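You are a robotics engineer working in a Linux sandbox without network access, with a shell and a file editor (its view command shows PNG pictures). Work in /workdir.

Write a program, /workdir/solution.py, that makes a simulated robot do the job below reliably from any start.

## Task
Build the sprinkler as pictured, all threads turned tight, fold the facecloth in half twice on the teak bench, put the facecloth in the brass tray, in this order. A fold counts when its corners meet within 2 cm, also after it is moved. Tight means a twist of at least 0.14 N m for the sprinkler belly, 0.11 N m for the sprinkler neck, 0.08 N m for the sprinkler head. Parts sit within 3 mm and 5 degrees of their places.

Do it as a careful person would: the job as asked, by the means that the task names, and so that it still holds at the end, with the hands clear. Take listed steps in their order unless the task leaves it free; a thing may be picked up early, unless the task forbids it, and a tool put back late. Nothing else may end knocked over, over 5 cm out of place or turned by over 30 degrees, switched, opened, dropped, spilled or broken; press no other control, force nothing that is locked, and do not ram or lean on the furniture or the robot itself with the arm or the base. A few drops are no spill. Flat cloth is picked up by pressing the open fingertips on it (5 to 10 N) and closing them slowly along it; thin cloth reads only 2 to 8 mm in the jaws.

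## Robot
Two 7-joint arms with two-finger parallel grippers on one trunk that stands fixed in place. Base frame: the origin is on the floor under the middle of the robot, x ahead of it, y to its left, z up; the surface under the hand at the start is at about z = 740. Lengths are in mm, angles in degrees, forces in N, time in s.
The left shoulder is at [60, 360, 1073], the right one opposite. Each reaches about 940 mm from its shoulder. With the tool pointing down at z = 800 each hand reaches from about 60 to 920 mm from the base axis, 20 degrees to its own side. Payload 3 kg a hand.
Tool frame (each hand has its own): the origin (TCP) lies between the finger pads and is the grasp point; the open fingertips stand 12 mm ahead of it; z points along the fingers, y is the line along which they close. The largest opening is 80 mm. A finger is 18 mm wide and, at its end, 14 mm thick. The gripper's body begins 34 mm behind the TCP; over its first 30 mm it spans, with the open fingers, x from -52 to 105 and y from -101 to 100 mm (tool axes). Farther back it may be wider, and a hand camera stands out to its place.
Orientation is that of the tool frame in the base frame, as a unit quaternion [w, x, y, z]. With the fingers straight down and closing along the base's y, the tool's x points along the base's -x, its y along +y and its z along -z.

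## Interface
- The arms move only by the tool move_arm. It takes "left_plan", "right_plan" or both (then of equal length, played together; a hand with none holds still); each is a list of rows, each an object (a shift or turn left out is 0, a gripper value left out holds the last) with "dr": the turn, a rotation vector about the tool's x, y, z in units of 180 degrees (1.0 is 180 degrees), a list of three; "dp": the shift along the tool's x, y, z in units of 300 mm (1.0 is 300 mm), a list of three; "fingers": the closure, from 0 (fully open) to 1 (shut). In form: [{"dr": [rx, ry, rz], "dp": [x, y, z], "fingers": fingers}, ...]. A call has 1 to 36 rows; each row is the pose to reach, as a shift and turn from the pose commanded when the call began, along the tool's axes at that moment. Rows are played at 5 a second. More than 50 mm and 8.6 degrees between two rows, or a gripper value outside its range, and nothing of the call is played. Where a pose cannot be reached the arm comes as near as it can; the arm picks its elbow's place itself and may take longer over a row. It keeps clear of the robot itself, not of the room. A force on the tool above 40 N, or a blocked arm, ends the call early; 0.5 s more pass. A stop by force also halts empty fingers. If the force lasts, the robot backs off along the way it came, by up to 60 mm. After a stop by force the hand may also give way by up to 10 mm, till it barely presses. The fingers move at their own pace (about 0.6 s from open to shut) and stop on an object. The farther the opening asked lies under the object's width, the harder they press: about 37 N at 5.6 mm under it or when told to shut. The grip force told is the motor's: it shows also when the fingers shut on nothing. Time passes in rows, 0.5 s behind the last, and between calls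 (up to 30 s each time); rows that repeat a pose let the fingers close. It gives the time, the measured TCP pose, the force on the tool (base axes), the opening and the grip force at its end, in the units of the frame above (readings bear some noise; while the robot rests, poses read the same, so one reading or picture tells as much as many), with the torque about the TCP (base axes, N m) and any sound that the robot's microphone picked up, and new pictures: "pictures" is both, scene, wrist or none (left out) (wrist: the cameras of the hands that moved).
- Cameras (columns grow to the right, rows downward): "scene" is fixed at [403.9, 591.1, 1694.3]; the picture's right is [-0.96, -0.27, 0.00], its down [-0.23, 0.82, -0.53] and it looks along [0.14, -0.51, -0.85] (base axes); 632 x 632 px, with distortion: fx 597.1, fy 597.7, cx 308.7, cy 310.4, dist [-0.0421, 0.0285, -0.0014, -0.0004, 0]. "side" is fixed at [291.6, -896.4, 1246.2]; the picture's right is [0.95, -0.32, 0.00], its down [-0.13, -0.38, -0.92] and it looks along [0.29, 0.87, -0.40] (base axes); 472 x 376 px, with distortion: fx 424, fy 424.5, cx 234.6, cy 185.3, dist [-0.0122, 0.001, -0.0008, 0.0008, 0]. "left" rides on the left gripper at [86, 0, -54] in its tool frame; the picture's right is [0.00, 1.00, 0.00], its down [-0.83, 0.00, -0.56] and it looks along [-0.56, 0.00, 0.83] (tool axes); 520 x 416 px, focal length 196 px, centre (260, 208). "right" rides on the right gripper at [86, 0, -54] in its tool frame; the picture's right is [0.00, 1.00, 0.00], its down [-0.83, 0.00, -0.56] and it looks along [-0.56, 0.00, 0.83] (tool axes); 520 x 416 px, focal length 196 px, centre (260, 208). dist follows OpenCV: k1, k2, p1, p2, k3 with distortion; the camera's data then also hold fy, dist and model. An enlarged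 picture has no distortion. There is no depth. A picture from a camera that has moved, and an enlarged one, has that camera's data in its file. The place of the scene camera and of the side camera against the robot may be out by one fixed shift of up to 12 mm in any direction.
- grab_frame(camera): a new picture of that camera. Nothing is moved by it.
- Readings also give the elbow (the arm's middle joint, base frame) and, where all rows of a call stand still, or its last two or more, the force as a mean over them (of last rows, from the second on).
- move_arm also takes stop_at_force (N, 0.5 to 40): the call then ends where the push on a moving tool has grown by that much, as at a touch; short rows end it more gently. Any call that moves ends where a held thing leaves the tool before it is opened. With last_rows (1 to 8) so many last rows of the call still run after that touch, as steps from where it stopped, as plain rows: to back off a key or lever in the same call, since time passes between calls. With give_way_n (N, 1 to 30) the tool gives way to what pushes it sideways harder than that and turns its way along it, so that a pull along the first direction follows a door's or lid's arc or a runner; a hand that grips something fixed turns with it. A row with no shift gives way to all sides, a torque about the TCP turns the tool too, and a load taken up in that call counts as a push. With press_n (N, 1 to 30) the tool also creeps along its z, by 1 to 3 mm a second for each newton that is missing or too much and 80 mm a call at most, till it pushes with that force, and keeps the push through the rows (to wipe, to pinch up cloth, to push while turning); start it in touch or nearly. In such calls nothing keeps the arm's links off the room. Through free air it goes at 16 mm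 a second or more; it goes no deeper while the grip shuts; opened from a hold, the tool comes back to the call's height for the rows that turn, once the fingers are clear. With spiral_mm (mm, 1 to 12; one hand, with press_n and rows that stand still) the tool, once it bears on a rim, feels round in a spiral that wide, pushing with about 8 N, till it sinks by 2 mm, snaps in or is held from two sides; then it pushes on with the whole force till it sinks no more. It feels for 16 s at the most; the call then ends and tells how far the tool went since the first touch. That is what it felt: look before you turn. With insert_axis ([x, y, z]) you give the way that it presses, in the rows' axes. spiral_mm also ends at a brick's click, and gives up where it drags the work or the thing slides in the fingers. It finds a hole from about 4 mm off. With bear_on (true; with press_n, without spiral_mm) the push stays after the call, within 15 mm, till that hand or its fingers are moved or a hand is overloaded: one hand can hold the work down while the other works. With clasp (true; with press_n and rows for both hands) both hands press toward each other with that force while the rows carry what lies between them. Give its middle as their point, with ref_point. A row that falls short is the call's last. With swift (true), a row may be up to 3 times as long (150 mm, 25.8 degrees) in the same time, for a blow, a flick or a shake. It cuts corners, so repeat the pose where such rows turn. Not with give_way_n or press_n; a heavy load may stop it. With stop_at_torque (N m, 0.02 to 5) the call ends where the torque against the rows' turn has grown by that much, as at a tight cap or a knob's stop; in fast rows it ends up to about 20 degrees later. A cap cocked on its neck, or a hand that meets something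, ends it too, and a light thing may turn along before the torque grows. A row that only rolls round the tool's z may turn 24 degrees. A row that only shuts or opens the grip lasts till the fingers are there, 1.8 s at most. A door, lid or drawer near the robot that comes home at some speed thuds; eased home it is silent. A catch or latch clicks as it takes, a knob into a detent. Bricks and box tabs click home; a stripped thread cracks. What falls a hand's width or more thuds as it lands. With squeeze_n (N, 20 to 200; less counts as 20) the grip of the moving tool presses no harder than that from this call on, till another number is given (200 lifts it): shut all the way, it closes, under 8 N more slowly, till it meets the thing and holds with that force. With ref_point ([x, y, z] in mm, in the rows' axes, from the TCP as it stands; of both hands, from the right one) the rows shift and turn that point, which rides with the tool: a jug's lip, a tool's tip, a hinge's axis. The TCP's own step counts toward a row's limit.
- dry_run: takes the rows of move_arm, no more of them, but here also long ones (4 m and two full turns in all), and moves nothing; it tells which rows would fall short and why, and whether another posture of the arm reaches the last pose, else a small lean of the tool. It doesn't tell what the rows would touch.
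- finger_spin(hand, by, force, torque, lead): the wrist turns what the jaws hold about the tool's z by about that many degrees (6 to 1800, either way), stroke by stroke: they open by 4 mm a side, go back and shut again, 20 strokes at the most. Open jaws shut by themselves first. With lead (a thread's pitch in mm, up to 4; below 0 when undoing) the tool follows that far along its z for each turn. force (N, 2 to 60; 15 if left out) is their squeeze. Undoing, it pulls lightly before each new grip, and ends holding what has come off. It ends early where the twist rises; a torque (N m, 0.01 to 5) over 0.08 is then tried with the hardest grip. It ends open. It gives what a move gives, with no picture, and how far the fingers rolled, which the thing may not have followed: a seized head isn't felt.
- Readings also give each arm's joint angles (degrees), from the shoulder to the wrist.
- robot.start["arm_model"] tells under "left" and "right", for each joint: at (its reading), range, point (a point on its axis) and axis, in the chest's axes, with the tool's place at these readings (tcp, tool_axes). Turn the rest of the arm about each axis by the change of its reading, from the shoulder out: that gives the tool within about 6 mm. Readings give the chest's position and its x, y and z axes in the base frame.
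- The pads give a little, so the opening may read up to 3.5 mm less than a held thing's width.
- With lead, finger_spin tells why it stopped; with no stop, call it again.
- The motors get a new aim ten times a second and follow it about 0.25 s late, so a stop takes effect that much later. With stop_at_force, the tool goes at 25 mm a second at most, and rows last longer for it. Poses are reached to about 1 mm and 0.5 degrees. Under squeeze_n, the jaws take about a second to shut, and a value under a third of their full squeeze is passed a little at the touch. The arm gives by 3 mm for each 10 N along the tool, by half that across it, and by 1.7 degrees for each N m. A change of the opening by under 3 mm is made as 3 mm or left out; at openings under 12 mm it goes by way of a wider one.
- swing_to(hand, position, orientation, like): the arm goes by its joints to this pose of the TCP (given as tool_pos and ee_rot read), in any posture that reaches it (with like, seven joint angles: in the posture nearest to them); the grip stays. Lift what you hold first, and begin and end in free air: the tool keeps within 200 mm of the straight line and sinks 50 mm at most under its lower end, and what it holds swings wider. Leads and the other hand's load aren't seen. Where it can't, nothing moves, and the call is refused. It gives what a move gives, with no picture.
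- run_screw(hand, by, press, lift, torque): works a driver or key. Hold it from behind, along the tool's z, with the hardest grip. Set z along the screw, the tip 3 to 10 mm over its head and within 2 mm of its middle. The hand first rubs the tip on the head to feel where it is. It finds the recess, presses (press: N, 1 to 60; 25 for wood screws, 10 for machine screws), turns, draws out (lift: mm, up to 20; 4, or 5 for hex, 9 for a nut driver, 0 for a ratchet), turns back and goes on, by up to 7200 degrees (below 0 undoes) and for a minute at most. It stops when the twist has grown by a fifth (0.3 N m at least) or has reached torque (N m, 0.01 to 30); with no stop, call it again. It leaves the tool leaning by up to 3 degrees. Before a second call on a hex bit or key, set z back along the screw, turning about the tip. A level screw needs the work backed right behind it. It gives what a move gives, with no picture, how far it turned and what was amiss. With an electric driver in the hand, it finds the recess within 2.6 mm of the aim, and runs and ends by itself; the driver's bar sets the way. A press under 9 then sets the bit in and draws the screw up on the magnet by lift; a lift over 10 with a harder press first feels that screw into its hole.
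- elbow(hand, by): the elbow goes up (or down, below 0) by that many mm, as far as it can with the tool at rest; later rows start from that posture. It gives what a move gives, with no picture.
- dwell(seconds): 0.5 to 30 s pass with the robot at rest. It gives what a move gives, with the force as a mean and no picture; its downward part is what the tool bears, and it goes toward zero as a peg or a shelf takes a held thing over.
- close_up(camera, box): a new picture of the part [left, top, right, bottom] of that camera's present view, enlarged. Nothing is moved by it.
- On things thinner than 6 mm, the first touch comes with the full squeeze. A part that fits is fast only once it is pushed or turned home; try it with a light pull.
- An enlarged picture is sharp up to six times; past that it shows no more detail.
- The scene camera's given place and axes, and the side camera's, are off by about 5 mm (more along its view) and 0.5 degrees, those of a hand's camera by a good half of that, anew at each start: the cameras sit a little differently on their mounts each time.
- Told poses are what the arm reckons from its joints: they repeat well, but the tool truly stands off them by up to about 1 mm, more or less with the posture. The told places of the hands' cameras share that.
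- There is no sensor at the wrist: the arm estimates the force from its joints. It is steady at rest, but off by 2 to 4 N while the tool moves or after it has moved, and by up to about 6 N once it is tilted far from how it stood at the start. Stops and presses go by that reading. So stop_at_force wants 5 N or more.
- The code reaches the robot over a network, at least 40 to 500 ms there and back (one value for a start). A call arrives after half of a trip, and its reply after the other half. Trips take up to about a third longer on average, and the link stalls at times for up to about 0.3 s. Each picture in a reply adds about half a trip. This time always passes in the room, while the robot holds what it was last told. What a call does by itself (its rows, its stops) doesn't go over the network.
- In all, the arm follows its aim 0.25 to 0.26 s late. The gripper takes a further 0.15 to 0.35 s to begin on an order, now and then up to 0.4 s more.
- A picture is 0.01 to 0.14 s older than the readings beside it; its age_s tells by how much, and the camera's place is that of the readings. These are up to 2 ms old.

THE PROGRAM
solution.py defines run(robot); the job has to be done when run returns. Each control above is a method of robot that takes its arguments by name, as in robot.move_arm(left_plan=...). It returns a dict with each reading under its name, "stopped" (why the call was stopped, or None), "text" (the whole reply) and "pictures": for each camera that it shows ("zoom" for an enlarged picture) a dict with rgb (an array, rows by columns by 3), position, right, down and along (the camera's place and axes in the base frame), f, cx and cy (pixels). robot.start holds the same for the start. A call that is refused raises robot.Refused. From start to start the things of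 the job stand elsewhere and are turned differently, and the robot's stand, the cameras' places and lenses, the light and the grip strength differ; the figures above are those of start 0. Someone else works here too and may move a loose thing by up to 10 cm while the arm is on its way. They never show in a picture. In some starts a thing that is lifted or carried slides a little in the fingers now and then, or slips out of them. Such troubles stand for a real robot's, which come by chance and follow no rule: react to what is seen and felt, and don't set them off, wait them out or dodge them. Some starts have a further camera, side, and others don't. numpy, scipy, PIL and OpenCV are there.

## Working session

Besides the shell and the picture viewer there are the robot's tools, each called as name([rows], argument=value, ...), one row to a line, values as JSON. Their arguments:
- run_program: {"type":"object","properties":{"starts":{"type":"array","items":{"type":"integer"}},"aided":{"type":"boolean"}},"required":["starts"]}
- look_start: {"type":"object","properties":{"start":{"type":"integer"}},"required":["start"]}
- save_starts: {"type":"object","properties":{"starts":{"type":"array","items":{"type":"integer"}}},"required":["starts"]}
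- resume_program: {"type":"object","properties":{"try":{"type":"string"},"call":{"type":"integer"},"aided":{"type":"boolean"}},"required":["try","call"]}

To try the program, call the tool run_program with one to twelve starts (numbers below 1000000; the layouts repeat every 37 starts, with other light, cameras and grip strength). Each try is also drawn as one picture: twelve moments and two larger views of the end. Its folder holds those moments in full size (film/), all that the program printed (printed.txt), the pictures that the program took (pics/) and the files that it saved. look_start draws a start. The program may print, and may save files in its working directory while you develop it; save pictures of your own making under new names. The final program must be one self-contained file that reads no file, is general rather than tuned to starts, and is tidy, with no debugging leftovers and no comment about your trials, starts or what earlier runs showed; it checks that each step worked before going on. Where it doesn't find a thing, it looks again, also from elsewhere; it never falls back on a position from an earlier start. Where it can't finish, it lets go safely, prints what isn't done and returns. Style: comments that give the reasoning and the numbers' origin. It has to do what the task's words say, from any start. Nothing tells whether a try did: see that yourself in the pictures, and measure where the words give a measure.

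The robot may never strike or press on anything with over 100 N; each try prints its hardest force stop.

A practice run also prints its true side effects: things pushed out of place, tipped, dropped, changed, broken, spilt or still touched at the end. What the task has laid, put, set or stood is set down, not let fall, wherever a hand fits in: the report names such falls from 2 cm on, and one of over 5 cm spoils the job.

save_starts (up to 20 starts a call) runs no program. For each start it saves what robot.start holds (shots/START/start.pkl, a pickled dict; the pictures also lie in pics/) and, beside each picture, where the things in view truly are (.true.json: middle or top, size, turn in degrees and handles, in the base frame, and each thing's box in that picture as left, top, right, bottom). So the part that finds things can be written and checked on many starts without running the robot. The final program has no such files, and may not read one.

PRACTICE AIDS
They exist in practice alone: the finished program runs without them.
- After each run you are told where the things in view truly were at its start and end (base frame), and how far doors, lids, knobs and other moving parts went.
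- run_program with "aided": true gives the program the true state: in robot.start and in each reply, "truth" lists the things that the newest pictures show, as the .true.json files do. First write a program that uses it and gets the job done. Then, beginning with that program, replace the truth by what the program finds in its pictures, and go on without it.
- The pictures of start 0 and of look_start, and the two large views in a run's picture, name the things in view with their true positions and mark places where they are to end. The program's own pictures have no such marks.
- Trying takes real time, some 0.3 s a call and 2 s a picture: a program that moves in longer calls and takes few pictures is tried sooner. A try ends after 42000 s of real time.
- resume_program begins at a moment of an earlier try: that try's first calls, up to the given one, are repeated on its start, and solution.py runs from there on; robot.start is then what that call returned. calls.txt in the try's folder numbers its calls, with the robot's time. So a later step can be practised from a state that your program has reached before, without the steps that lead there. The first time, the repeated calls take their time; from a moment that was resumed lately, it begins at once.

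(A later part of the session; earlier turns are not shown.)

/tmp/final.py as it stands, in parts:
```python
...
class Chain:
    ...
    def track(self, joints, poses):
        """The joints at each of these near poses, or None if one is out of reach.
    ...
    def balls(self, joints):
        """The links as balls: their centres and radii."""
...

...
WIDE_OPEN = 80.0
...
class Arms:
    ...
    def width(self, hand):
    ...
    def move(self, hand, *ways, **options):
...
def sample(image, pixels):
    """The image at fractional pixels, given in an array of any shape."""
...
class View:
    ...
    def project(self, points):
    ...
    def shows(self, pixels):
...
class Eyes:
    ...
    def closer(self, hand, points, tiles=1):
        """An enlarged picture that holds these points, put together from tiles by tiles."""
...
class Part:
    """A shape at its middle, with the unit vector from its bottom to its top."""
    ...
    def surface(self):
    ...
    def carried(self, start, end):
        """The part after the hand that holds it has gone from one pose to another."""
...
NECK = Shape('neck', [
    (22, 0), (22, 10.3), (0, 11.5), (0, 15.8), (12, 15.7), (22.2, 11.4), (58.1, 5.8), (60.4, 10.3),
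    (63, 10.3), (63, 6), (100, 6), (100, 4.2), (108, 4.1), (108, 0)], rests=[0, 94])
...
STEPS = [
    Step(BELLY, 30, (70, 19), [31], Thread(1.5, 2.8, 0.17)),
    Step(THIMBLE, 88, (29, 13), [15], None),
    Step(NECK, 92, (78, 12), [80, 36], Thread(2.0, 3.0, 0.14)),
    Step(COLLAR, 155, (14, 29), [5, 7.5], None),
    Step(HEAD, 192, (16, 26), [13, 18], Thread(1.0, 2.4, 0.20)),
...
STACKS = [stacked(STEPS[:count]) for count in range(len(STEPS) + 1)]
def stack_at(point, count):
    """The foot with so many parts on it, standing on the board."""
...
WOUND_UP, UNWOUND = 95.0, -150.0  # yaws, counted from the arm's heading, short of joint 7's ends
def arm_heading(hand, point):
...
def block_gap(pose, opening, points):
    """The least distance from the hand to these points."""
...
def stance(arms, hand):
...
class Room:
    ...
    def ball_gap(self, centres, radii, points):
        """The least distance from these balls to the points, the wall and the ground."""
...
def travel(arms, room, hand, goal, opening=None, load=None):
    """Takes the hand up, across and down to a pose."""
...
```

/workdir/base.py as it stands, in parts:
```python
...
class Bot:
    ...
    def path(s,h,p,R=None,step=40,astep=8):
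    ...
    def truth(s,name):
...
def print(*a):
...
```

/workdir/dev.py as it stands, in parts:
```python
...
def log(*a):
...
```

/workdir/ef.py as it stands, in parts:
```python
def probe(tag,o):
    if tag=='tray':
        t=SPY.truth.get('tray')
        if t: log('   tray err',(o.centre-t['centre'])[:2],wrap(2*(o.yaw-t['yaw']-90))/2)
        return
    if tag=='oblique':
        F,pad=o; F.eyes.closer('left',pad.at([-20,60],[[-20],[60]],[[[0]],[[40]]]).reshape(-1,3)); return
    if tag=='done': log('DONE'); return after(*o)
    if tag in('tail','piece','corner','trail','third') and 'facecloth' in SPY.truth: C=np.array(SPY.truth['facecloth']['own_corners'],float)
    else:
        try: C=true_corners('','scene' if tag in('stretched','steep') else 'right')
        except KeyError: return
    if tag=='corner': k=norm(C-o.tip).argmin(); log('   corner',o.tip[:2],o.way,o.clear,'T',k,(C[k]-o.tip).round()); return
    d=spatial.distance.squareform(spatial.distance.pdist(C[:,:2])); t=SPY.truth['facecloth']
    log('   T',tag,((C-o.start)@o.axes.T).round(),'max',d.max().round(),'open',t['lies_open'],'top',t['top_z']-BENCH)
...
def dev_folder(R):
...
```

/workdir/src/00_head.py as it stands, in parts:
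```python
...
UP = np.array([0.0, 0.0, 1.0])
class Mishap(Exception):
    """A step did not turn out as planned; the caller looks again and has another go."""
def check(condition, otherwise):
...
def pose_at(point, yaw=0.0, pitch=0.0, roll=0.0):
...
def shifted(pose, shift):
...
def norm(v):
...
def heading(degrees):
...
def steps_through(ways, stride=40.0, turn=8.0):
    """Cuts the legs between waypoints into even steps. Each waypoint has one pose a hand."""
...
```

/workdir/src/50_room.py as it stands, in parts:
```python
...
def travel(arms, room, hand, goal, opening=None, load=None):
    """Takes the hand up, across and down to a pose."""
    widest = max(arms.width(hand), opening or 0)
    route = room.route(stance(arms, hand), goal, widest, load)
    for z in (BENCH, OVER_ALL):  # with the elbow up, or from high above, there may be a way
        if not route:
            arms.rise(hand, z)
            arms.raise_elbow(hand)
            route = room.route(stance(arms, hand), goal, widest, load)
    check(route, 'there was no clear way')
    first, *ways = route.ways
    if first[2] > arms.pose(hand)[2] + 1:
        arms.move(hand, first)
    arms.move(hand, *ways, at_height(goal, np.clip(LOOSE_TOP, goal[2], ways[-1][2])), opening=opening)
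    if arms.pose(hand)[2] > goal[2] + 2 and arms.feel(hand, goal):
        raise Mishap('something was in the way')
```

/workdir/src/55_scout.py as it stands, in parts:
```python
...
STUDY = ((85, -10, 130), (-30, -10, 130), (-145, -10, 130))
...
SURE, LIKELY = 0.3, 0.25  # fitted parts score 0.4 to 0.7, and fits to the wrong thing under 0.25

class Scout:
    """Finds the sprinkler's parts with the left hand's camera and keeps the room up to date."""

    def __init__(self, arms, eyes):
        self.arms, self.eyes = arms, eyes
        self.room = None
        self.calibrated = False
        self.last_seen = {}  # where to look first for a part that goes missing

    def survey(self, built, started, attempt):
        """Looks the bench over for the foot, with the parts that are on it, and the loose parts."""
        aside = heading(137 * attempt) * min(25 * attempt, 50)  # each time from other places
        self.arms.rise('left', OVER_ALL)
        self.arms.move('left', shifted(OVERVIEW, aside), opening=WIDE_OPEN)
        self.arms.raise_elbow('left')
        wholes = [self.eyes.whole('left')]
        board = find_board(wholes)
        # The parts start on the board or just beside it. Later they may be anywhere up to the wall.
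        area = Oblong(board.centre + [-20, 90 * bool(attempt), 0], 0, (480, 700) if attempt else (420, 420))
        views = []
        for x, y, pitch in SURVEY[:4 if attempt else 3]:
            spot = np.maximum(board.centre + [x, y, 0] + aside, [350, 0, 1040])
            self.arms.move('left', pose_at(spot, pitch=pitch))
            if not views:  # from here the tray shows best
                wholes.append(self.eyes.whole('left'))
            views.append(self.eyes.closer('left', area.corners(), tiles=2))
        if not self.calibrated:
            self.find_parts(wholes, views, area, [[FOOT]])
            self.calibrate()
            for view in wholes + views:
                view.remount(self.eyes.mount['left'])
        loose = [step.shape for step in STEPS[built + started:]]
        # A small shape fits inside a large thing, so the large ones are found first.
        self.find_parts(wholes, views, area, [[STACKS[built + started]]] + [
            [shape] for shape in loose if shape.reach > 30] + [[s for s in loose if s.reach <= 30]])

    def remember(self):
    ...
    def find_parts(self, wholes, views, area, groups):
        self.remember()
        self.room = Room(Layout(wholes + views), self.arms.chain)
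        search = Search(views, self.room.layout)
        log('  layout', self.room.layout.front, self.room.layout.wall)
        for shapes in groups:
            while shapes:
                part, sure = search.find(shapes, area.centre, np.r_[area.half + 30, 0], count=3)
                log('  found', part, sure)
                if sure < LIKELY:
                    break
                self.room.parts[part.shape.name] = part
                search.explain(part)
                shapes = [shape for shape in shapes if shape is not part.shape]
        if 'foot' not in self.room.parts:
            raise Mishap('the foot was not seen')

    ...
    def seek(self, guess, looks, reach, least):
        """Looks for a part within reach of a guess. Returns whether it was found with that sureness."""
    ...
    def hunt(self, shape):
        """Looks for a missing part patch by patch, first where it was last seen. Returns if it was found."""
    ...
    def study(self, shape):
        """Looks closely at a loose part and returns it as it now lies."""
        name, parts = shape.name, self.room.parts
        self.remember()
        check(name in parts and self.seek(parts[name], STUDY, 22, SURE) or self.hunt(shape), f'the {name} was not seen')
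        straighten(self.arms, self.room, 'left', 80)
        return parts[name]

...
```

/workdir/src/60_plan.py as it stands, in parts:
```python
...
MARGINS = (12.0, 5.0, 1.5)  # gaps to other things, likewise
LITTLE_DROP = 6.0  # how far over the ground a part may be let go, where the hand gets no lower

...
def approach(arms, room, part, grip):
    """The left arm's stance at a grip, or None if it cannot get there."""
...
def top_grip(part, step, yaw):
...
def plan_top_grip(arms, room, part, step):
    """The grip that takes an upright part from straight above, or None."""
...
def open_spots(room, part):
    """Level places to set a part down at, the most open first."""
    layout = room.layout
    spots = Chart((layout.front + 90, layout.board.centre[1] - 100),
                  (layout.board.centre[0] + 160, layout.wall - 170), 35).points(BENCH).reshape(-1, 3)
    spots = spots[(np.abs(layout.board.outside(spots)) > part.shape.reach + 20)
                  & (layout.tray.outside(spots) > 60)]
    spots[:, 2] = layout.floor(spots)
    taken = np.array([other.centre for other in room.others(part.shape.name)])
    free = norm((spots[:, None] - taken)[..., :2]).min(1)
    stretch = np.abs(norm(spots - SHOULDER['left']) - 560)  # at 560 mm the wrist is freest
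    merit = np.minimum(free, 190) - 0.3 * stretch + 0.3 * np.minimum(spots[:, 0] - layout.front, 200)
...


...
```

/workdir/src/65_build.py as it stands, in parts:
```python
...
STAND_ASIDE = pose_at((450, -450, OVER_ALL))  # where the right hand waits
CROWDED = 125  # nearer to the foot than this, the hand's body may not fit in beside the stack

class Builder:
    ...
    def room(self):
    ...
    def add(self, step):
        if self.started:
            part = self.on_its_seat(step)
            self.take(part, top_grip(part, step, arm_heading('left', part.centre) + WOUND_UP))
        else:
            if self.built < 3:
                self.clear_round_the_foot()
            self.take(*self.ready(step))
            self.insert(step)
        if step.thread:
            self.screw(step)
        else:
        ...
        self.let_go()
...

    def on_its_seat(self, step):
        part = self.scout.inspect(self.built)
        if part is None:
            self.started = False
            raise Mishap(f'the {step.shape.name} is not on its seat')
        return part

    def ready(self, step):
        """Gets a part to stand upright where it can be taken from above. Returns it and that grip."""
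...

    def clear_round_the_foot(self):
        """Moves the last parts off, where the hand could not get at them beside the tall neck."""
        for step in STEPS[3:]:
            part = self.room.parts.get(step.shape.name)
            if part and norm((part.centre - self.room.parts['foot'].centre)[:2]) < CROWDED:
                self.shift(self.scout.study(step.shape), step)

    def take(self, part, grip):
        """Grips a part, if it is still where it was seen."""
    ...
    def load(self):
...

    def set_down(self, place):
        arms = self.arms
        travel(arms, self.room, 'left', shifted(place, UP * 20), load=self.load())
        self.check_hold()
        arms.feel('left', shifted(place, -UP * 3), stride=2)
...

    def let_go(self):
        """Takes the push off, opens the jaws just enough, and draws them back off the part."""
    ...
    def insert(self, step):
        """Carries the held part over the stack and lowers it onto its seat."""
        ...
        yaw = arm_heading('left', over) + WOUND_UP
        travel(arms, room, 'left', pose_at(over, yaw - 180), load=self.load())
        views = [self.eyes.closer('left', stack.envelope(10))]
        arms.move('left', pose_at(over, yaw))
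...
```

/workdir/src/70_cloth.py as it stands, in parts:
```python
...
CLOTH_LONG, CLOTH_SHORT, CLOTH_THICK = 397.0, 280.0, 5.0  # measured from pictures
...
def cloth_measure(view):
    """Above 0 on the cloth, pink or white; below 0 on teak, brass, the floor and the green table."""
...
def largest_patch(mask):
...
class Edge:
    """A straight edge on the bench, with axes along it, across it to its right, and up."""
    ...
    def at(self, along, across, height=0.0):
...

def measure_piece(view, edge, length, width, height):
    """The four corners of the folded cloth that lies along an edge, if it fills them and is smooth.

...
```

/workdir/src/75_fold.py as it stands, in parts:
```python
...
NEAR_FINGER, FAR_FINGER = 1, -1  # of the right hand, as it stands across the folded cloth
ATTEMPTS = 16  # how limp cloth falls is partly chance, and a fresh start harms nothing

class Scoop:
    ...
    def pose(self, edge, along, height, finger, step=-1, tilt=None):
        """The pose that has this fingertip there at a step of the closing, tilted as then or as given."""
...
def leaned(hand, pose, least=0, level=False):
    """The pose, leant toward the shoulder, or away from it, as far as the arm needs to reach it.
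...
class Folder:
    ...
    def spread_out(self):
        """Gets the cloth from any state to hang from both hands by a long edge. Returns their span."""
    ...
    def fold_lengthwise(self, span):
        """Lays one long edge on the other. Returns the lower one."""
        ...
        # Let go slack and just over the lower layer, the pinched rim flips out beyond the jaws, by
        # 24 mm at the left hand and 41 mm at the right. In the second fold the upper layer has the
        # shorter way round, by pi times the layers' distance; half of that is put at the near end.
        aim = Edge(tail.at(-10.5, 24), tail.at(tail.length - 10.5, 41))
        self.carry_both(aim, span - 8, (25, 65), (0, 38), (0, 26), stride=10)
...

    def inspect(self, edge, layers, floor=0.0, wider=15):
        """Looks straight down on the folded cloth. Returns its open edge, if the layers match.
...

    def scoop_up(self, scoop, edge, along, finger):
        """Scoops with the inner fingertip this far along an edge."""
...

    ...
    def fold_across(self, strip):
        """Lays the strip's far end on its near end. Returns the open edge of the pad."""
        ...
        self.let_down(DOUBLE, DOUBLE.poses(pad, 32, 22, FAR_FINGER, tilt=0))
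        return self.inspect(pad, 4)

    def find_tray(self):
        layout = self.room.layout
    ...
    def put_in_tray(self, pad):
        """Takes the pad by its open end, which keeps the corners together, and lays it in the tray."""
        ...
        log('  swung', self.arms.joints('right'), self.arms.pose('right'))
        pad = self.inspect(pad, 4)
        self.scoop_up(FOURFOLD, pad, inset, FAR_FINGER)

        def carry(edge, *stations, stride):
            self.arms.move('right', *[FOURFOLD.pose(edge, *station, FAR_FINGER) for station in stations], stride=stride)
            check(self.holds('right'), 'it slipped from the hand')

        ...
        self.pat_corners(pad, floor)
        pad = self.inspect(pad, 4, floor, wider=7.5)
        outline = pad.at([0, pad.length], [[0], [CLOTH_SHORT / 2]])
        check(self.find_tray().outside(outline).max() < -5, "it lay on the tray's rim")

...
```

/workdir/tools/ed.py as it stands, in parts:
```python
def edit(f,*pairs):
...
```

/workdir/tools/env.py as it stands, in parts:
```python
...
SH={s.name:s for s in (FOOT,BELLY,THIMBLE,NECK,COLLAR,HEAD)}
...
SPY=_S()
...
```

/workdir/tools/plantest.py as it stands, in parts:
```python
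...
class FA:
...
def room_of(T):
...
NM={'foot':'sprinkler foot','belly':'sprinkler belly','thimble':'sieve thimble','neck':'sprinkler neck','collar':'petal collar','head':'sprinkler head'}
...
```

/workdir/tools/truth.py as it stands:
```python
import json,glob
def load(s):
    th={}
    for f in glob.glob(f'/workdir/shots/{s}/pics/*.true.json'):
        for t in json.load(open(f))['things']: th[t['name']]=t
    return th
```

```bash
cd /workdir && sed -n 1,190p src/30_shapes.py | grep -n -A22 "^Step\|^NECK\|^COLLAR" | cut -c1-170 | head -70; cat > tools/takes.py <<'E'
import sys,glob,pickle,re,numpy as np
name=sys.argv[1]
for run in sys.argv[2:]:
  for d in sorted(glob.glob(f'/workdir/runs/{run}_start*')):
    st,M=pickle.load(open(d+'/moves.pkl','rb')); L=open(d+'/log.txt').read().split('\n'); mv=None; out=[]
    for l in L:
        m=re.match(r'\s*(\d+) #(\d+)\s+(.*)',l)
        if not m: continue
        n,t=int(m[2]),m[3]
        if t.startswith('move'): mv=t
        elif t.startswith('study'): mv=None; sd=t
        elif t.startswith('took '+name) and mv:
            i=[k for k,x in enumerate(M) if x[0]==n][0]; g=re.findall(r'-?[\d.]+',mv)
            out.append('[%s z%s p%s w'%(re.search(r' t\d+',sd)[0],g[2],g[4])+' '.join('%.1f%s'%(x[3]['left_grip_width'],'!'*('left the tool' in (x[3]['stopped'] or ''))) for x in M[i:i+4])+' F%.0f]'%M[i][3]['left_finger_force'])
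    if out: print(d[14:].replace('start',''),*out)
E
python3 tools/takes.py neck 050 056 060 064 | cut -c1-260
```

```text
138:NECK = Shape('neck', [
139-    (22, 0), (22, 10.3), (0, 11.5), (0, 15.8), (12, 15.7), (22.2, 11.4), (58.1, 5.8), (60.4, 10.3),
140-    (63, 10.3), (63, 6), (100, 6), (100, 4.2), (108, 4.1), (108, 0)], rests=[0, 94])
141:COLLAR = Shape('collar', [
142-    (3, 7), (0, 7), (0, 14.6), (10, 14.3), (10, 12.5), (3, 11), (3, 7)],
143-    rests=[0, 33, 90, 147, 180])
144-HEAD = Shape('head', [
145-    (9, 0), (9, 4.3), (0, 4.7), (0, 9.5), (6.9, 9.3), (13, 13.3), (21.3, 12.4), (26, 8), (26, 0)],
146-    rests=[0, 75, 94, 134, 180])
147-
148-# The leaflet's steps. A seat is the height of the part's bottom over the foot's. The top grip is
149-# the TCP's height over the part's bottom, with the part upright in the pads' grooves, and the
150-# width there; side grips are the heights at which the pads may touch. A thread's twist is the
151-# task's figure plus 0.03 N m for the error of the reading. The head's passes through all three
152-# threads, so it is raised to the belly's figure plus twice that error.
153-Thread = namedtuple('Thread', 'pitch turns twist')
154-
155-
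156-class Step(namedtuple('Step', 'shape seat top_grip side_grips thread')):
157-    @property
158-    def run(self):
159-        """How far over its seat the part stands before it is turned in."""
160-        return self.thread.pitch * self.thread.turns if self.thread else 0.0
161-
162-
163-STEPS = [
050_11 [ t96 z769.2 p-32 w21.1 21.1 21.1 21.1 F34]
050_17 [ t96 z768.3 p-7 w19.7 19.7 19.7 19.7 F24] [ t97 z759.7 p-32 w21.1 21.1 21.1 21.1 F24]
050_18 [ t95 z764.8 p0 w19.8 19.8 19.8 19.8 F22] [ t96 z758.9 p-32 w20.6 20.6 20.6 20.6 F21]
050_19 [ t96 z770.4 p48 w21.5 0.0! 0.0 38.9 F22] [ t95 z768.5 p40 w11.8 11.8 11.8 11.8 F22]
050_2 [ t96 z765.5 p0 w20.1 20.1 20.1 20.1 F25] [ t96 z759.2 p-32 w21.4 21.1 21.1 21.1 F25]
050_23 [ t96 z765.5 p0 w20.0 0.0! 0.0 35.1 F21] [ t96 z765.5 p0 w20.0 20.0 20.0 20.0 F21] [ t96 z759.4 p-32 w21.5 21.5 21.5 21.5 F20]
050_29 [ t96 z765.4 p0 w19.6 19.6 19.9 19.9 F45] [ t96 z759 p-32 w19.9 19.9 19.9 19.9 F45]
050_30 [ t97 z770 p-28 w22.2 22.2 22.2 22.2 F37]
050_35 [ t96 z768.8 p-20 w22.8 0.0! 0.0 38.9 F38] [ t96 z769.4 p-28 w22.6 22.6 22.1 22.1 F37]
050_5 [ t96 z769 p-32 w20.7 20.7 20.7 20.7 F31]
050_6 [ t96 z767.1 p7 w15.9 15.9 15.9 15.9 F44] [ t97 z759.4 p-32 w20.4 20.4 20.4 20.4 F44]
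056_10 [ t96 z765.6 p0 w16.3 16.3 16.3 16.3 F42] [ t96 z759 p-32 w20.4 0.0! 0.0 35.1 F42] [ t96 z759.6 p-32 w20.0 20.0 20.0 20.0 F42]
056_20 [ t96 z767.6 p-7 w16.2 9.7 0.0! 0.0 F28] [ t96 z769.1 p-16 w23.1 0.0! 0.0 36.0 F28] [ t96 z768.6 p28 w18.6 0.0! 0.0 32.1 F28] [ t86 z761.8 p-28 w20.9 20.9 20.9 20.9 F28]
056_22 [ t96 z765.7 p52 w11.2 11.2 11.2 11.2 F44]
056_28 [ t96 z769.3 p-32 w20.7 20.7 20.7 20.7 F34]
056_29 [ t96 z773.6 p32 w17.1 0.0! 0.0 36.0 F45] [ t96 z770.6 p32 w20.3 19.9 0.0! 0.0 F45] [ t96 z760.1 p48 w20.3 15.0 15.0 15.0 F45]
056_3 [ t96 z767.7 p44 w11.5 11.5 11.5 11.5 F21]
060_12 [ t97 z770.1 p28 w19.5 19.5 19.5 19.5 F20] [ t96 z759.4 p-32 w21.3 21.1 21.1 21.1 F20]
060_18 [ t96 z766.2 p32 w21.1 21.1 21.1 21.1 F22] [ t96 z755.1 p0 w19.9 19.9 19.9 19.9 F22] [ t96 z758.6 p-32 w20.8 20.4 20.4 20.4 F22]
060_24 [ t96 z768.9 p-32 w21.2 20.8 20.8 20.8 F25]
060_25 [ t96 z767.9 p28 w11.6 11.6 11.6 11.6 F35]
060_34 [ t96 z768.7 p-14 w19.2 19.2 19.2 19.2 F36] [ t96 z759 p-32 w21.0 21.0 21.0 20.7 F35]
060_39 [ t96 z765.2 p0 w19.2 19.2 19.2 19.2 F44] [ t96 z759 p-32 w20.9 20.9 20.9 19.2 F44]
060_4 [ t96 z770.2 p28 w19.6 19.6 19.6 19.6 F40] [ t97 z759.6 p-20 w22.4 22.0 22.0 22.0 F40]
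060_42 [ t96 z769.2 p-32 w20.8 20.5 20.5 20.5 F23]
060_48 [ t96 z769.3 p-32 w21.0 21.0 21.0 21.0 F32]
060_60 [ t96 z768 p28 w18.5 18.5 18.5 18.5 F22]
060_9 [ t96 z768.5 p0 w19.6 19.6 19.6 19.6 F45] [ t97 z759.6 p-32 w20.3 0.0! 0.0 35.0 F45] [ t97 z759.4 p-32 w20.1 20.1 20.1 20.1 F45]
064_1 [ t96 z767.4 p-7 w16.1 16.1 16.1 16.1 F35] [ t96 z758.8 p-32 w21.0 21.0 21.0 21.0 F35]
064_13 [ t96 z768.8 p-32 w20.6 20.6 20.6 20.6 F33]
064_14 [ t96 z767.5 p-24 w11.5 11.5 11.5 11.5 F37]
064_15 [ t96 z764.8 p0 w20.0 20.0 20.0 20.0 F20] [ t97 z759.2 p-32 w21.5 21.5 21.5 21.5 F20]
064_16 [ t96 z770.5 p-14 w19.8 19.8 19.8 19.8 F28] [ t96 z759.3 p-32 w19.8 19.8 19.8 19.8 F28]
064_21 [ t96 z767.4 p21 w19.4 19.4 19.4 19.4 F37] [ t96 z758.6 p-32 w20.7 20.7 20.7 20.7 F37]
064_26 [ t96 z769.3 p-32 w20.8 20.8 19.3 19.3 F24]
064_33 [ t96 z767.9 p40 w11.6 11.6 11.6 11.6 F25]
064_6 [ t96 z774.4 p-16 w22.2 22.2 22.2 22.2 F44]
064_7 [ t96 z765.4 p0 w19.6 19.6 19.6 19.6 F44] [ t97 z759.6 p-32 w20.8 20.8 20.8 20.8 F44]
064_8 [ t96 z766.1 p52 w11.2 11.2 11.2 11.2 F44]
```

```bash
cd /workdir && grep -n -A16 "^def steps_through" src/*.py | cut -c1-160; grep -n -A6 "^def heading\|^def bearing" src/00_head.py; cat tools/ed.py; python3 - <<'E'
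import sys; sys.path.insert(0,'tools')
from ed import edit
edit('src/50_room.py',("""        arms.move(hand, first)
""","""        # A load is started gently: if the grip on it is poor, it slips before it is high.
        arms.move(hand, *[shifted(arms.pose(hand), UP * rise) for rise in (2, 5, 10, 17, 27) if load], first)
"""))
edit('src/55_scout.py',("""[[STACKS[built + started]]] + [""","""[STACKS[built:built + 1 + bool(attempt)]] + ["""),
("if shape is not part.shape]","if shape.name != part.shape.name]"),
("""        \"\"\"Looks closely at a loose part and returns it as it now lies.\"\"\"
        name, parts = shape.name, self.room.parts
        self.remember()
        check(name in parts and self.seek(parts[name], STUDY, 22, SURE) or self.hunt(shape), f'the {name} was not seen')
""","""        \"\"\"Looks closely at a loose part and returns it as it now lies.\"\"\"
        name, parts = shape.name, self.room.parts
        self.remember()
        if not (name in parts and self.seek(parts[name], STUDY, 22, SURE) or self.hunt(shape)):
            raise Missing(f'the {name} was not seen')
"""),
("""

class Scout:""","""

class Missing(Mishap):
    \"\"\"A part is nowhere to be seen on the bench.\"\"\"


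class Scout:"""))
E
grep -n "STACKS" src/*.py; grep -n -A4 "class Mishap" src/00_head.py
```

```text
src/00_head.py:86:def steps_through(ways, stride=40.0, turn=8.0):
src/00_head.py-87-    """Cuts the legs between waypoints into even steps. Each waypoint has one pose a hand."""
src/00_head.py-88-    steps = []
src/00_head.py-89-    for a, b in zip(ways, ways[1:]):
src/00_head.py-90-        d = np.atleast_2d(b - a)
src/00_head.py-91-        count = int(np.ceil(max(norm(d[:, :3]).max() / stride,
src/00_head.py-92-                                (norm(d[:, 3:5]) + np.abs(d[:, 5])).max() / turn, 1)))
src/00_head.py-93-        steps += [a + (b - a) * k / count for k in range(1, count + 1)]
src/00_head.py-94-    return np.array(steps)
73:def heading(degrees):
74-    angle = np.radians(degrees)
75-    return np.stack([np.cos(angle), np.sin(angle), 0 * angle], -1)
76-
77-
78:def bearing(v):
79-    return np.degrees(np.arctan2(v[1], v[0]))
80-
81-
82-def wrap(degrees):
83-    return (degrees + 180) % 360 - 180
84-
def edit(f,*pairs):
    s=open(f).read()
    for a,b in pairs:
        assert s.count(a)==1,(f,s.count(a),a); s=s.replace(a,b)
    open(f,'w').write(s)
def block(f,start,end,new):
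    s=open(f).read(); i=s.index(start); j=s.index(end,i) if end else len(s); open(f,'w').write(s[:i]+new+s[j:])
src/30_shapes.py:185:STACKS = [stacked(STEPS[:count]) for count in range(len(STEPS) + 1)]
src/30_shapes.py:190:    return Part(STACKS[count], at_height(point, BOARD_TOP + STACKS[count].height / 2))
src/55_scout.py:52:        self.find_parts(wholes, views, area, [STACKS[built:built + 1 + bool(attempt)]] + [
25:class Mishap(Exception):
26-    """A step did not turn out as planned; the caller looks again and has another go."""
27-
28-
29-def check(condition, otherwise):
```

```bash
cd /workdir && python3 - <<'E'
import sys; sys.path.insert(0,'tools')
from ed import edit
edit('src/65_build.py',("""        if self.started:
            part = self.on_its_seat(step)
            self.take(part, top_grip(part, step, arm_heading('left', part.centre) + WOUND_UP))
        else:
            if self.built < 3:
                self.clear_round_the_foot()
            self.take(*self.ready(step))
            self.insert(step)
""","""        if not self.started:
            if self.built < 3:
                self.move_into_the_open()
            with contextlib.suppress(Missing):  # it may have slipped from the hand onto its seat
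                self.take(*self.ready(step))
                self.insert(step)
        if not self.held:
            part = self.on_its_seat(step)
            self.take(part, top_grip(part, step, arm_heading('left', part.centre) + WOUND_UP))
"""),
("""        if part is None:
            self.started = False
            raise Mishap(f'the {step.shape.name} is not on its seat')
""","""        self.started = part is not None
        check(self.started, f'the {step.shape.name} is not on its seat')
"""),
("""    def clear_round_the_foot(self):
        \"\"\"Moves the last parts off, where the hand could not get at them beside the tall neck.\"\"\"
        for step in STEPS[3:]:
            part = self.room.parts.get(step.shape.name)
            if part and norm((part.centre - self.room.parts['foot'].centre)[:2]) < CROWDED:
""","""    def move_into_the_open(self):
        \"\"\"Moves the last parts off the foot and the bench's edge, while they need not be lifted high.\"\"\"
        for step in STEPS[3:]:
            part = self.room.parts.get(step.shape.name)
            if part and (norm((part.centre - self.room.parts['foot'].centre)[:2]) < CROWDED
                         or part.shape is not NECK and part.centre[0] < self.room.layout.front + BRINK):
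"""))
edit('src/60_plan.py',("LITTLE_DROP = 6.0","BRINK = 105.0  # nearer to the bench's edge, a part that slips from the hand may bounce off it\nLITTLE_DROP = 6.0"),
("layout.front + 90,","layout.front + BRINK + 20,"))
edit('src/70_cloth.py',("""def measure_piece(""","""def find_tips(view, edge, height, ways):
    \"\"\"Where the cloth round an edge's start juts out farthest, if it does so at this height.

    The ways run from 0 degrees, straight back along the edge, to 90, square off it to its left.
    \"\"\"
    points = edge.at(*np.mgrid[-50:35:0.5, -50:35:0.5], height)
    pixels = view.project(points)
    cloth = points[largest_patch(sample(np.float32(cloth_measure(view)), pixels) * view.shows(pixels) > 0)]
    check(len(cloth), 'its corners were not seen')
    return cloth[(cloth @ heading(edge.yaw + 180 - np.array(ways)).T).argmax(0)]


def measure_piece("""))
edit('src/75_fold.py',("""    def scoop_up(self""","""    def check_corners(self, pad, floor, *known):
        \"\"\"Measures how far apart the four corners lie, with any whose places are known.

        From above, the outline shows the corners that jut out. From low over the pad, the top
        layer's corner stands out beyond the others; two such lines of sight cross at it.
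        \"\"\"
        views = []
        for station in ((10, 0, 250), (190, 40, 85), (55, 175, 85)):
            self.arms.move('right', leaned('right', pose_at(pad.at(*station), pad.yaw + 105)), opening=WIDE_OPEN)
            views.append(self.eyes.closer('right', pad.at([-35, 35], [[-35], [35]], floor + 15).reshape(-1, 3)))
        jutting = find_tips(views[0], pad, floor + 2 * CLOTH_THICK, (18, 45, 72))
        sights = [find_tips(view, pad, floor + 5 * CLOTH_THICK, way) - view.place for view, way in zip(views[1:], (25, 65))]
        share = np.linalg.solve(np.transpose(sights)[:2], (views[2].place - views[1].place)[:2])[0]
        corners = np.array([*known, *jutting, views[1].place + share * sights[0]])
        spread = spatial.distance.pdist(corners[:, :2]).max()
        log('  corners', ((corners - pad.start) @ pad.axes.T).round(), spread, 'pad', pad.start, pad.yaw, floor)
        probe('corners', pad)
        check(spread < MOST_SPREAD, f'its corners lay {spread:.0f} mm apart')

    def scoop_up(self"""),
("ATTEMPTS = 16","MOST_SPREAD = 17.5  # between the corners: the task's 20 mm, less the error of measuring\nATTEMPTS = 16"),
("aim = Edge(tail.at(-10.5, 24), tail.at(tail.length - 10.5, 41))","aim = Edge(tail.at(-10, 22), tail.at(tail.length - 10, 41))"),
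("# 24 mm at the left hand","# 22 mm at the left hand"),
("""        return self.inspect(pad, 4)

""","""        pad = self.inspect(pad, 4)
        self.check_corners(pad, 0, strip.at(2, 3))  # the lowest corner is drawn that far in
        return pad

"""),
("""wider=7.5)
""","""wider=7.5)
        self.check_corners(pad, floor)
"""))
edit('ef.py',("if tag in('tail','piece',","if tag in('tail','piece','corners',"))
E
cat > e30.py <<'E'
MOST_SPREAD=99
@guarded
def run(R):
    F=dev_folder(R); n=0
    for F.attempt in range(9):
        try:
            F.put_in_tray(F.fold_across(F.fold_lengthwise(F.spread_out()))); log('DONE'); n+=1
        except Mishap as m: print('Facecloth:',m)
        if n==3 or SPY.t>1100: break
    F.let_go()
E
cat tools/env.py; cat tools/g1.py | head -30; cat tools/plantest.py | head -60; cat mk.sh
```

```text
import glob
for _f in sorted(glob.glob('/workdir/src/*.py')): exec(compile(open(_f).read(),_f,'exec'))
import pickle, json, sys, time
sys.path.insert(0,'/workdir/tools')
from montage import montage
SH={s.name:s for s in (FOOT,BELLY,THIMBLE,NECK,COLLAR,HEAD)}
def shots(run,mount=None):
    out=[]
    for rec in pickle.load(open(f'/workdir/runs/{run}/shots.pkl','rb')):
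        tag,p,png,T=rec[:4]
        p=dict(p,rgb=cv2.imdecode(png,1)); out.append((tag,p,T,rec[4] if len(rec)>4 else 80))
    return out
def filepic(n):
    p=json.load(open(n+'.json')); p['rgb']=cv2.imread(n+'.png')[:,:,::-1].copy(); return p
def overlay(view,parts,S=1,crop=None,col=(255,0,255)):
    im=cv2.resize(view.rgb[:,:,::-1],None,fx=S,fy=S,interpolation=cv2.INTER_CUBIC)
    fr=cv2.resize(view.free,None,fx=S,fy=S,interpolation=cv2.INTER_NEAREST); im[fr==0]=im[fr==0]*0.6+np.array([80,0,0])
    for p in parts:
        for q in (view.project(p.edges(view.place)[0])+0.5)*S-0.5:
            if np.abs(q).max()<1e4: cv2.circle(im,tuple((q*4).round().astype(int).tolist()),4 if S>1 else 2,col,-1,cv2.LINE_AA,2)
    if crop:
        c=((view.project(parts[0].centre)+0.5)*S); r=parts[0].shape.reach*1.25*view.scale(parts[0].centre)*S
        M=np.array([[1,0,r-c[0]],[0,1,r-c[1]]])*crop/(2*r); im=cv2.warpAffine(im,M,(crop,crop),flags=cv2.INTER_AREA)
    return im
import os
exec(open('/workdir/dev.py').read().split("def log(")[0])
def log(*a): print(*map(fmt,a))
class _S: truth={}
SPY=_S()
def pics(run):
    d=sorted(glob.glob(f'/workdir/runs/{run}*'))[0] if not run.startswith('/') else run; out={}
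    fs=sorted([f for f in glob.glob(d+'/pics/*.png') if not os.path.basename(f).startswith('000_')],key=lambda f:int(os.path.basename(f).split('_')[0]))
    for f,(n,p,T,w) in zip(fs,pickle.load(open(d+'/shots.pkl','rb'))): out[n]=(dict(p,rgb=cv2.imread(f)[:,:,::-1].copy()),T,w)
    return out
def mosaic(P,ns,m):
    ps=[P[n][0] for n in ns]; rgb=np.vstack([np.hstack([ps[0]['rgb'],ps[1]['rgb']]),np.hstack([ps[2]['rgb'],ps[3]['rgb']])])
    return View({**ps[0],'rgb':rgb},m,80)
def mount_of(run):
    import re
    l=[x for x in open(glob.glob(f'/workdir/runs/{run}*')[0]+'/log.txt') if 'mount' in x and 'right' not in x][-1]
    a,b=re.findall(r'\[([^\]]*)\]',l)[:2]; f=lambda s:[float(x) if x not in('-','') else 0 for x in s.split(' ')]
    return np.r_[f(a),np.radians(f(b))]

def survey_views(run,k=0):
    P=pics(run); N=list(P); m=mount_of(run); i=[j for j,n in enumerate(N) if P[n][0]['f']<200 and P[n][0]['position'][1]>-100][2*k]
    SPY.truth=P[N[i+13]][1]
    return [View(P[N[i+j]][0],m,80) for j in (0,1)],[mosaic(P,N[i+2+4*j:i+6+4*j],m) for j in range(4 if k else 3)]
exec(open('/workdir/tools/env.py').read())
run,k=sys.argv[1].split(':'); W,V=survey_views(run,int(k)); L=Layout(W+V); T=SPY.truth
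log('tray err',L.tray.centre-T['tray']['centre'],L.tray.yaw-T['tray']['yaw']-90)
S=Search(V,L); c=L.board.centre+[-20,0,0]; reach=np.array([240,240,0])
for sh in (FOOT,BELLY,NECK):
    if sh.name==sys.argv[2]:
        for g in S.guesses(sh,c,reach,3): log('  g',g,S.score(g.skin()),*S.refine(g))
    p,s=S.find([sh],c,reach,3); log(p,s); S.explain(p)
exec(open('/workdir/tools/env.py').read())
import truth
np.set_printoptions(precision=1,suppress=True,linewidth=200)
S0=pickle.load(open('/workdir/shots/0/start.pkl','rb')); CH={h:Chain(S0,h) for h in HANDS}
class FA:
    def __init__(s,p):
        s.p=pose_at(at_height(p.centre,p.centre[2]+150),arm_heading('left',p.centre)+[85,-145][rng.integers(2)]); s.p[:2]+=unit(s.p[:2]-[60,360])*max(0,330-norm(s.p[:2]-[60,360]))
        s.q=CH['left'].track(CH['left'].told,steps_through([pose_at(S0['left_tool_pos']),s.p]))[-1]
    def pose(s,h): return s.p
    def joints(s,h): return s.q
    def reaches(s,*a): return True
def room_of(T):
    L=Layout.__new__(Layout); b=T['sprinkler board']; t=T['brass tray']; l=T['sprinkler leaflet']; B=T['teak bench']['top']
    L.board=Oblong(b['centre'],b['yaw']+90,BOARD_SIZE); L.tray=Oblong(t['centre'],t['yaw']+90,TRAY_SIZE)
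    L.leaflet=Oblong(np.array(l['centre'])-83*heading(l['yaw']+90),l['yaw']+90,(30,420)); L.front=B[0]-399; L.wall=B[1]+650
    return Room(L,CH)
NM={'foot':'sprinkler foot','belly':'sprinkler belly','thimble':'sieve thimble','neck':'sprinkler neck','collar':'petal collar','head':'sprinkler head'}
rng=np.random.default_rng(int(sys.argv[1]))
for st in (map(int,sys.argv[2].split(',')) if len(sys.argv)>2 else range(37)):
    T=truth.load(st)
    if any(v not in T for v in NM.values()) or 'sprinkler leaflet' not in T: print(st,'incomplete'); continue
    R=room_of(T)
    for n,k in NM.items():
        t=T[k]; c=np.array(t['centre']); az=t['yaw'] if n=='neck' else rng.uniform(0,360)
        if n=='collar' and t['tilt']>5:
            loc=R.layout.board.local(c); i=np.argmax(np.abs(loc)-R.layout.board.half); az=bearing(R.layout.board.axes[i]*np.sign(loc[i]))
        R.parts[n]=Part(SH[n],c,np.sin(np.radians(t['tilt']))*heading(az)+np.cos(np.radians(t['tilt']))*UP)
    out=[]; t0=time.time()
    for k,step in enumerate(STEPS):
        for s2 in STEPS[3:]*(k<3):
            p=R.parts[s2.shape.name]
            if norm((p.centre-R.parts['foot'].centre)[:2])<CROWDED:
                plan=(p.tilt>=6 and plan_move(FA(p),R,p,tippings(p,s2))) or plan_move(FA(p),R,p,carryings(p))
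                out.append(f'[{s2.shape.name}{p.tilt:.0f} {"ok" if plan else "no"}]')
                if plan:
                    q=p.carried(plan[0].pose,plan[1]); rest=min(s2.shape.rests,key=lambda r:abs(r-q.tilt)); ax=np.sin(np.radians(rest))*heading(bearing(q.axis))+np.cos(np.radians(rest))*UP
                    R.parts[s2.shape.name]=Part(s2.shape,at_height(q.centre,R.layout.floor(q.centre)+s2.shape.centre_height(ax)),ax)
        n=step.shape.name; s=f'{n}{R.parts[n].tilt:.0f}'
        for it in range(5):
            p=R.parts[n]
            if p.tilt<5 and plan_top_grip(FA(p),R,p,step) is not None: break
            plan=(p.tilt>=6 and plan_move(FA(p),R,p,tippings(p,step))) or plan_move(FA(p),R,p,carryings(p))
            if not plan: s+=' FAIL'+fmt(p.centre); break
            tn,pl=plan
            q=p.carried(tn.pose,pl); s+=f'>({tn.pose[4]:.0f},{pl[4]:.0f},w{tn.width:.0f}+{tn.opening-tn.width:.0f}){q.tilt:.0f}'
            rest=min(step.shape.rests,key=lambda r:abs(r-q.tilt)); ax=np.sin(np.radians(rest))*heading(bearing(q.axis))+np.cos(np.radians(rest))*UP
            R.parts[n]=Part(step.shape,at_height(q.centre,R.layout.floor(q.centre)+step.shape.centre_height(ax)),ax)
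        else: s+=' LOOP'
        if s[len(n):]!='0': out.append(s)
        del R.parts[n]; R.parts['foot']=Part(STACKS[k+1],R.parts['foot'].at(STACKS[k+1].height/2))
    print(st,' '.join(out),round(time.time()-t0))
#!/bin/bash
# mk.sh part1.py part2.py ... -> solution.py
cat "$@" > /workdir/solution.py
```

```bash
cd /workdir && sed -i "s/if norm((p.centre-R.parts\['foot'\].centre)\[:2\])<CROWDED:/if norm((p.centre-R.parts['foot'].centre)[:2])<CROWDED or p.shape is not NECK and p.centre[0]<R.layout.front+BRINK:/" tools/plantest.py && nproc && (timeout 550 python3 tools/plantest.py 1 | sed 's/>([^)]*)/>/g' | cut -c1-170)
```

```text
2
0 [collar0 ok] belly99>99>0 4
1 [collar0 ok] belly99>0 thimble76>0 neck96>96>0 5
2 incomplete
3 [collar27 ok] [head0 ok] belly99>8 neck96>0 5
4 [collar0 ok] [head134 ok] belly99>0 neck96>96>0 head94>94>8 10
5 [head0 ok] belly99>8 neck96>8 collar0>0>0>0 16
6 [collar25 ok] [head0 ok] belly102>8 neck96>96>0 6
7 belly99>0 neck96>96>0 5
8 [head180 ok] belly99>15 thimble180>100>76>0 neck96>0 collar0>0 head94>15 11
9 [collar32 ok] [head2 ok] belly99>0 neck96>96>8 6
10 [collar0 ok] [head0 ok] belly99>8 neck96>96>8 8
11 [collar0 ok] [head94 ok] belly99>15 thimble76>76>0 neck96>0 6
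12 [head0 ok] belly99>8 thimble0>0 neck96>96>0 collar23>0 12
13 [collar0 ok] [head0 ok] thimble76>76>0 neck96>0 5
14 [head0 ok] belly99>8 thimble76>0 neck96>0 collar0>0 6
15 [collar0 ok] belly99>0 thimble0>0 neck96>96>0 head75>0 8
16 [collar0 ok] [head180 ok] belly99>8 thimble0>0 neck91>91>0 head94>8 13
17 [collar0 ok] [head0 ok] belly99>15 thimble0>0 neck96>96>0 7
18 incomplete
19 [head0 ok] belly99>15 neck96>8 3
20 [collar0 ok] [head0 ok] thimble0>0 neck96>96>0 11
21 [collar0 ok] [head0 ok] belly99>8 neck94>94>8 7
22 [collar0 ok] [head0 ok] belly99>0 neck96>0 4
23 [collar0 ok] [head180 ok] belly99>0 thimble76>76>0 neck96>15 head94>15 9
24 [collar0 ok] [head0 ok] belly99>99>99>99>99>99 LOOP neck96>0 19
25 [collar0 ok] thimble0>0 neck96>15 head0>0 11
26 [collar45 ok] belly99>0 thimble0>0 neck96>0 head0>0 7
27 [collar0 ok] [head0 ok] 4
28 [collar0 ok] [head180 ok] belly99>99>8 neck96>0 head94>94>8 11
29 [collar33 ok] [head0 ok] neck96>15 4
30 [collar0 ok] belly99>8 thimble0>0 neck96>8 7
31 [collar0 ok] [head0 ok] belly99>99>99>99>99>99 LOOP 18
32 belly99>0 thimble0>0 head0>0 8
33 [head0 ok] belly99>15 neck96>0 3
34 belly99>8 neck96>96>0 collar46>0 head75>0 10
35 [collar27 ok] belly99>0 thimble76>76>0 neck96>15 head180>92>94>8 11
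36 [collar0 ok] belly99>0 neck96>96>0 7
```

```bash
cd /workdir && cat > tools/k2.py <<'E'
exec(open('/workdir/tools/plantest.py').read().split('rng=np')[0])
for st in range(37):
    T=truth.load(st)
    if 'sprinkler leaflet' not in T: continue
    R=room_of(T); tray=R.layout.tray; S=stack_at(np.array(T['sprinkler foot']['centre']),5); pts=S.surface()
    start=tray.centre+np.array([-198,140])/2@tray.axes; pad=Edge(start,start+tray.axes[0]); out=[]
    q=np.array([-70,49,91,137,-59,61,-11.]); p0=pose_at((504,-203,930),71)
    ways=[p0,pose_at(pad.at(150,70,190),pad.yaw+90,10),pose_at(pad.at(14,14,30),pad.yaw+90)]+[leaned('right',pose_at(pad.at(*s),pad.yaw+105)) for s in ((10,0,250),(190,40,85),(55,175,85))]
    for a,b in zip(ways,ways[1:]):
        steps=steps_through([a,b],15); Q=CH['right'].track(q,steps)
        if not Q: out.append('X'); break
        q=Q[-1]; out.append('%2.0f/%3.0f'%(min(block_gap(p,80,pts) for p in steps),min(R.ball_gap(*CH['right'].balls(x),np.vstack([pts,R.solids])) for x in Q)))
    if 'X' in out or min(int(o[:2]) for o in out)<35: print(st,*out,q.round())
E
python3 tools/k2.py
```

```text
19 40/113 40/ 79 40/104 27/ 69 40/ 87 [-39.  58.  70. 125. -71.  57. -28.]
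```

```bash
cd /workdir && cat tools/tr.py | head -20; for r in 050_start23 050_start29 056_start29 056_start3 064_start26 026_start11; do echo $r; python3 tools/tr.py $r collar | tr '\n' ';' | cut -c1-700; echo; done; python3 - <<'E'
import json,glob
import numpy as np
R=[]
for s in range(37):
    t={x['name']:x for x in json.load(open(glob.glob(f'/workdir/shots/{s}/pics/*scene*.true.json')[0]))['things']}
    try: R.append([t[n]['centre'][0]-t['teak bench']['top'][0]+399 for n in ('sprinkler foot','sieve thimble','petal collar','sprinkler head','sprinkler neck','sprinkler board')])
    except KeyError: pass
R=np.array(R); print(R.min(0),np.median(R,0),R.max(0))
E
```

```text
# tr.py RUN_START name [first last]: true place of a thing at each picture where it changed
import pickle,sys,numpy as np
last=None; a,b=map(int,sys.argv[3:5]) if len(sys.argv)>3 else (0,99999)
for n,p,T,w in pickle.load(open(f'/workdir/runs/{sys.argv[1]}/shots.pkl','rb')):
    t=T.get(sys.argv[2])
    if t and a<=n<=b:
        v=np.r_[t['centre'],t.get('tilt',0)]
        if last is None or np.abs(v-last).max()>2: print('#%d'%n,v.astype(int).tolist(),end='  '); last=v
print()
050_start23
#4 [375, 349, 755, 0]  #54 [499, 571, 745, 0]  #473 [466, 405, 755, 0]  #519 [484, 481, 755, 90]  #566 [493, 502, 755, 90]  #622 [429, 674, 745, 0]  #636 [438, 279, 978, 0]  #649 [438, 279, 910, 0]  ;

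050_start29
#4 [384, 389, 752, 33]  #298 [528, 488, 745, 0]  #319 [554, 419, 754, 136]  #970 [458, 347, 764, 90]  #1015 [470, 210, 1087, 90]  #1017 [561, 95, 1037, 90]  #1022 [477, 236, 1036, 90]  #1027 [562, 377, 1038, 90]  #1032 [518, 515, 1039, 91]  #1039 [418, 289, 1087, 90]  #1041 [510, 176, 1038, 90]  #1046 [427, 314, 1036, 90]  #1051 [510, 455, 1038, 90]  #1056 [465, 595, 1036, 90]  #1063 [404, 197, 1088, 90]  #1065 [495, 83, 1037, 90]  #1070 [411, 222, 1038, 90]  #1075 [495, 363, 1038, 91]  #1080 [450, 501, 1037, 90]  ;

056_start29
#4 [384, 389, 752, 33]  #378 [527, 489, 745, 0]  #398 [546, 485, 745, 0]  #435 [615, 243, 975, 0]  #437 [615, 244, 971, 1]  #448 [615, 243, 910, 0]  ;

056_start3
#5 [395, 175, 751, 27]  #350 [533, 413, 745, 0]  #364 [578, 220, 977, 0]  #377 [577, 220, 910, 0]  #486 [571, 219, 910, 0]  ;

064_start26
#7 [287, 273, 754, 45]  #138 [287, 273, 753, 42]  #348 [286, 274, 753, 39]  #382 [266, 144, 15, 90]  ;

026_start11
#4 [345, 300, 755, 0]  #95 [406, 330, 755, 0]  #138 [424, 400, 755, 0]  ;

[159.  20.  32.  12. 150. 178.] [221.5 100.  108.   87.  202.  204. ] [296. 346. 318. 291. 326. 225.]
```

```bash
cd /workdir && python3 - <<'E'
import sys; sys.path.insert(0,'tools')
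from ed import edit
edit('src/60_plan.py',("BRINK = 105.0  # nearer to the bench's edge, a part that slips from the hand may bounce off it\n",""),("layout.front + BRINK + 20,","layout.front + 90,"))
edit('src/65_build.py',("self.move_into_the_open()","self.clear_round_the_foot()"),("""    def move_into_the_open(self):
        \"\"\"Moves the last parts off the foot and the bench's edge, while they need not be lifted high.\"\"\"
        for step in STEPS[3:]:
            part = self.room.parts.get(step.shape.name)
            if part and (norm((part.centre - self.room.parts['foot'].centre)[:2]) < CROWDED
                         or part.shape is not NECK and part.centre[0] < self.room.layout.front + BRINK):
""","""    def clear_round_the_foot(self):
        \"\"\"Moves the last parts off, where the hand could not get at them beside the tall neck.\"\"\"
        for step in STEPS[3:]:
            part = self.room.parts.get(step.shape.name)
            if part and norm((part.centre - self.room.parts['foot'].centre)[:2]) < CROWDED:
"""),
("""    def set_down(self, place):
        arms = self.arms
        travel(arms, self.room, 'left', shifted(place, UP * 20), load=self.load())
""","""    def carry(self, goal):
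        \"\"\"Takes the load to a pose. If it can, it comes in from the bench's edge before it goes high.\"\"\"
        arms, start = self.arms, stance(self.arms, 'left')
        for inward in np.arange(min(self.room.layout.front + BRINK, goal[0]) - start.pose[0], 30, -30):
            route = self.room.route(start, shifted(start.pose, [inward, 0, 30]), arms.width('left'), self.load())
            if route and route.ways[-1][2] < start.pose[2] + 70:
                travel(arms, self.room, 'left', route.ways[-1], load=self.load())
                break
        travel(arms, self.room, 'left', goal, load=self.load())

    def set_down(self, place):
        arms = self.arms
        self.carry(shifted(place, UP * 20))
"""),
("        travel(arms, room, 'left', pose_at(over, yaw - 180), load=self.load())\n","        self.carry(pose_at(over, yaw - 180))\n"),
("CROWDED = 125","BRINK = 150  # nearer to the bench's edge than this, a part that slips from high up may bounce off it\nCROWDED = 125"))
E
sed -i "s/ or p.shape is not NECK and p.centre\[0\]<R.layout.front+BRINK//" tools/plantest.py
cat > tools/k3.py <<'E'
exec(open('/workdir/tools/plantest.py').read().split('rng=np')[0])
rng=np.random.default_rng(0)
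for st in range(0,37):
    T=truth.load(st)
    if any(v not in T for v in NM.values()) or 'sprinkler leaflet' not in T: continue
    R=room_of(T); out=[]
    for n,k in NM.items():
        t=T[k]; R.parts[n]=Part(SH[n],np.array(t['centre']),np.sin(np.radians(t['tilt']))*heading(t['yaw'])+np.cos(np.radians(t['tilt']))*UP)
    for k,step in enumerate(STEPS):
        p=R.parts[step.shape.name]
        if p.tilt<5:
            A=FA(p); g=plan_top_grip(A,R,p,step)
            if g:
                start=approach(A,R,p,g); s='%s %.0f:'%(p.shape.name,p.centre[0]-R.layout.front); t0=time.time()
                for inward in np.arange(R.layout.front+BRINK-start.pose[0],30,-30):
                    r=R.route(start,shifted(start.pose,[inward,0,30]),g.width,p)
                    if r and r.ways[-1][2]<start.pose[2]+70:
                        s+=' in %.0f at %.0f'%(inward,r.ways[-1][2]-start.pose[2])
                        r=R.route(start,r.ways[-1],g.width,p); over=R.parts['foot'].at(R.parts['foot'].shape.height+step.top_grip[0]+22)
                        if not R.route(r.end,pose_at(over,arm_heading('left',over)-85),g.width,p.carried(start.pose,r.end.pose)): s+=' NOWAY'
                        break
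                    s+=' x'
                if s[-1]!=':': out.append(s)
        del R.parts[step.shape.name]; R.parts['foot']=stack_at(R.parts['foot'].centre,k+1)
    print(st,' | '.join(out))
E
python3 tools/k3.py
```

```text
0 thimble 52: x in 68 at 60 | collar 98: x
1 head 109: in 41 at 60
3 thimble 102: in 48 at 30 | head 71: x x
4 thimble 68: x x | collar 32: x x x
5 
6 
7 thimble 51: in 99 at 30
8 
9 head 43: x in 77 at 60
10 thimble 90: in 60 at 30 | head 90: x
11 
12 head 59: x x x
13 
14 
15 
16 collar 115: x
17 collar 111: x
19 head 40: in 110 at 60
20 thimble 87: in 63 at 30
21 head 119: x
22 thimble 92: in 58 at 30 | collar 67: in 83 at 30 | head 99: x
23 
24 thimble 89: in 61 at 30 | head 68: x in 52 at 60
25 collar 85: x x
26 
27 collar 98: x
28 thimble 57: in 93 at 30 | collar 116: x
29 thimble 118: in 32 at 30 | head 78: in 72 at 30
30 
31 collar 46: x x x | head 54: x x in 36 at 30
32 collar 105: x
33 thimble 118: in 32 at 60 | head 49: in 101 at 60
34 
35 
36 collar 90: in 60 at 30
```

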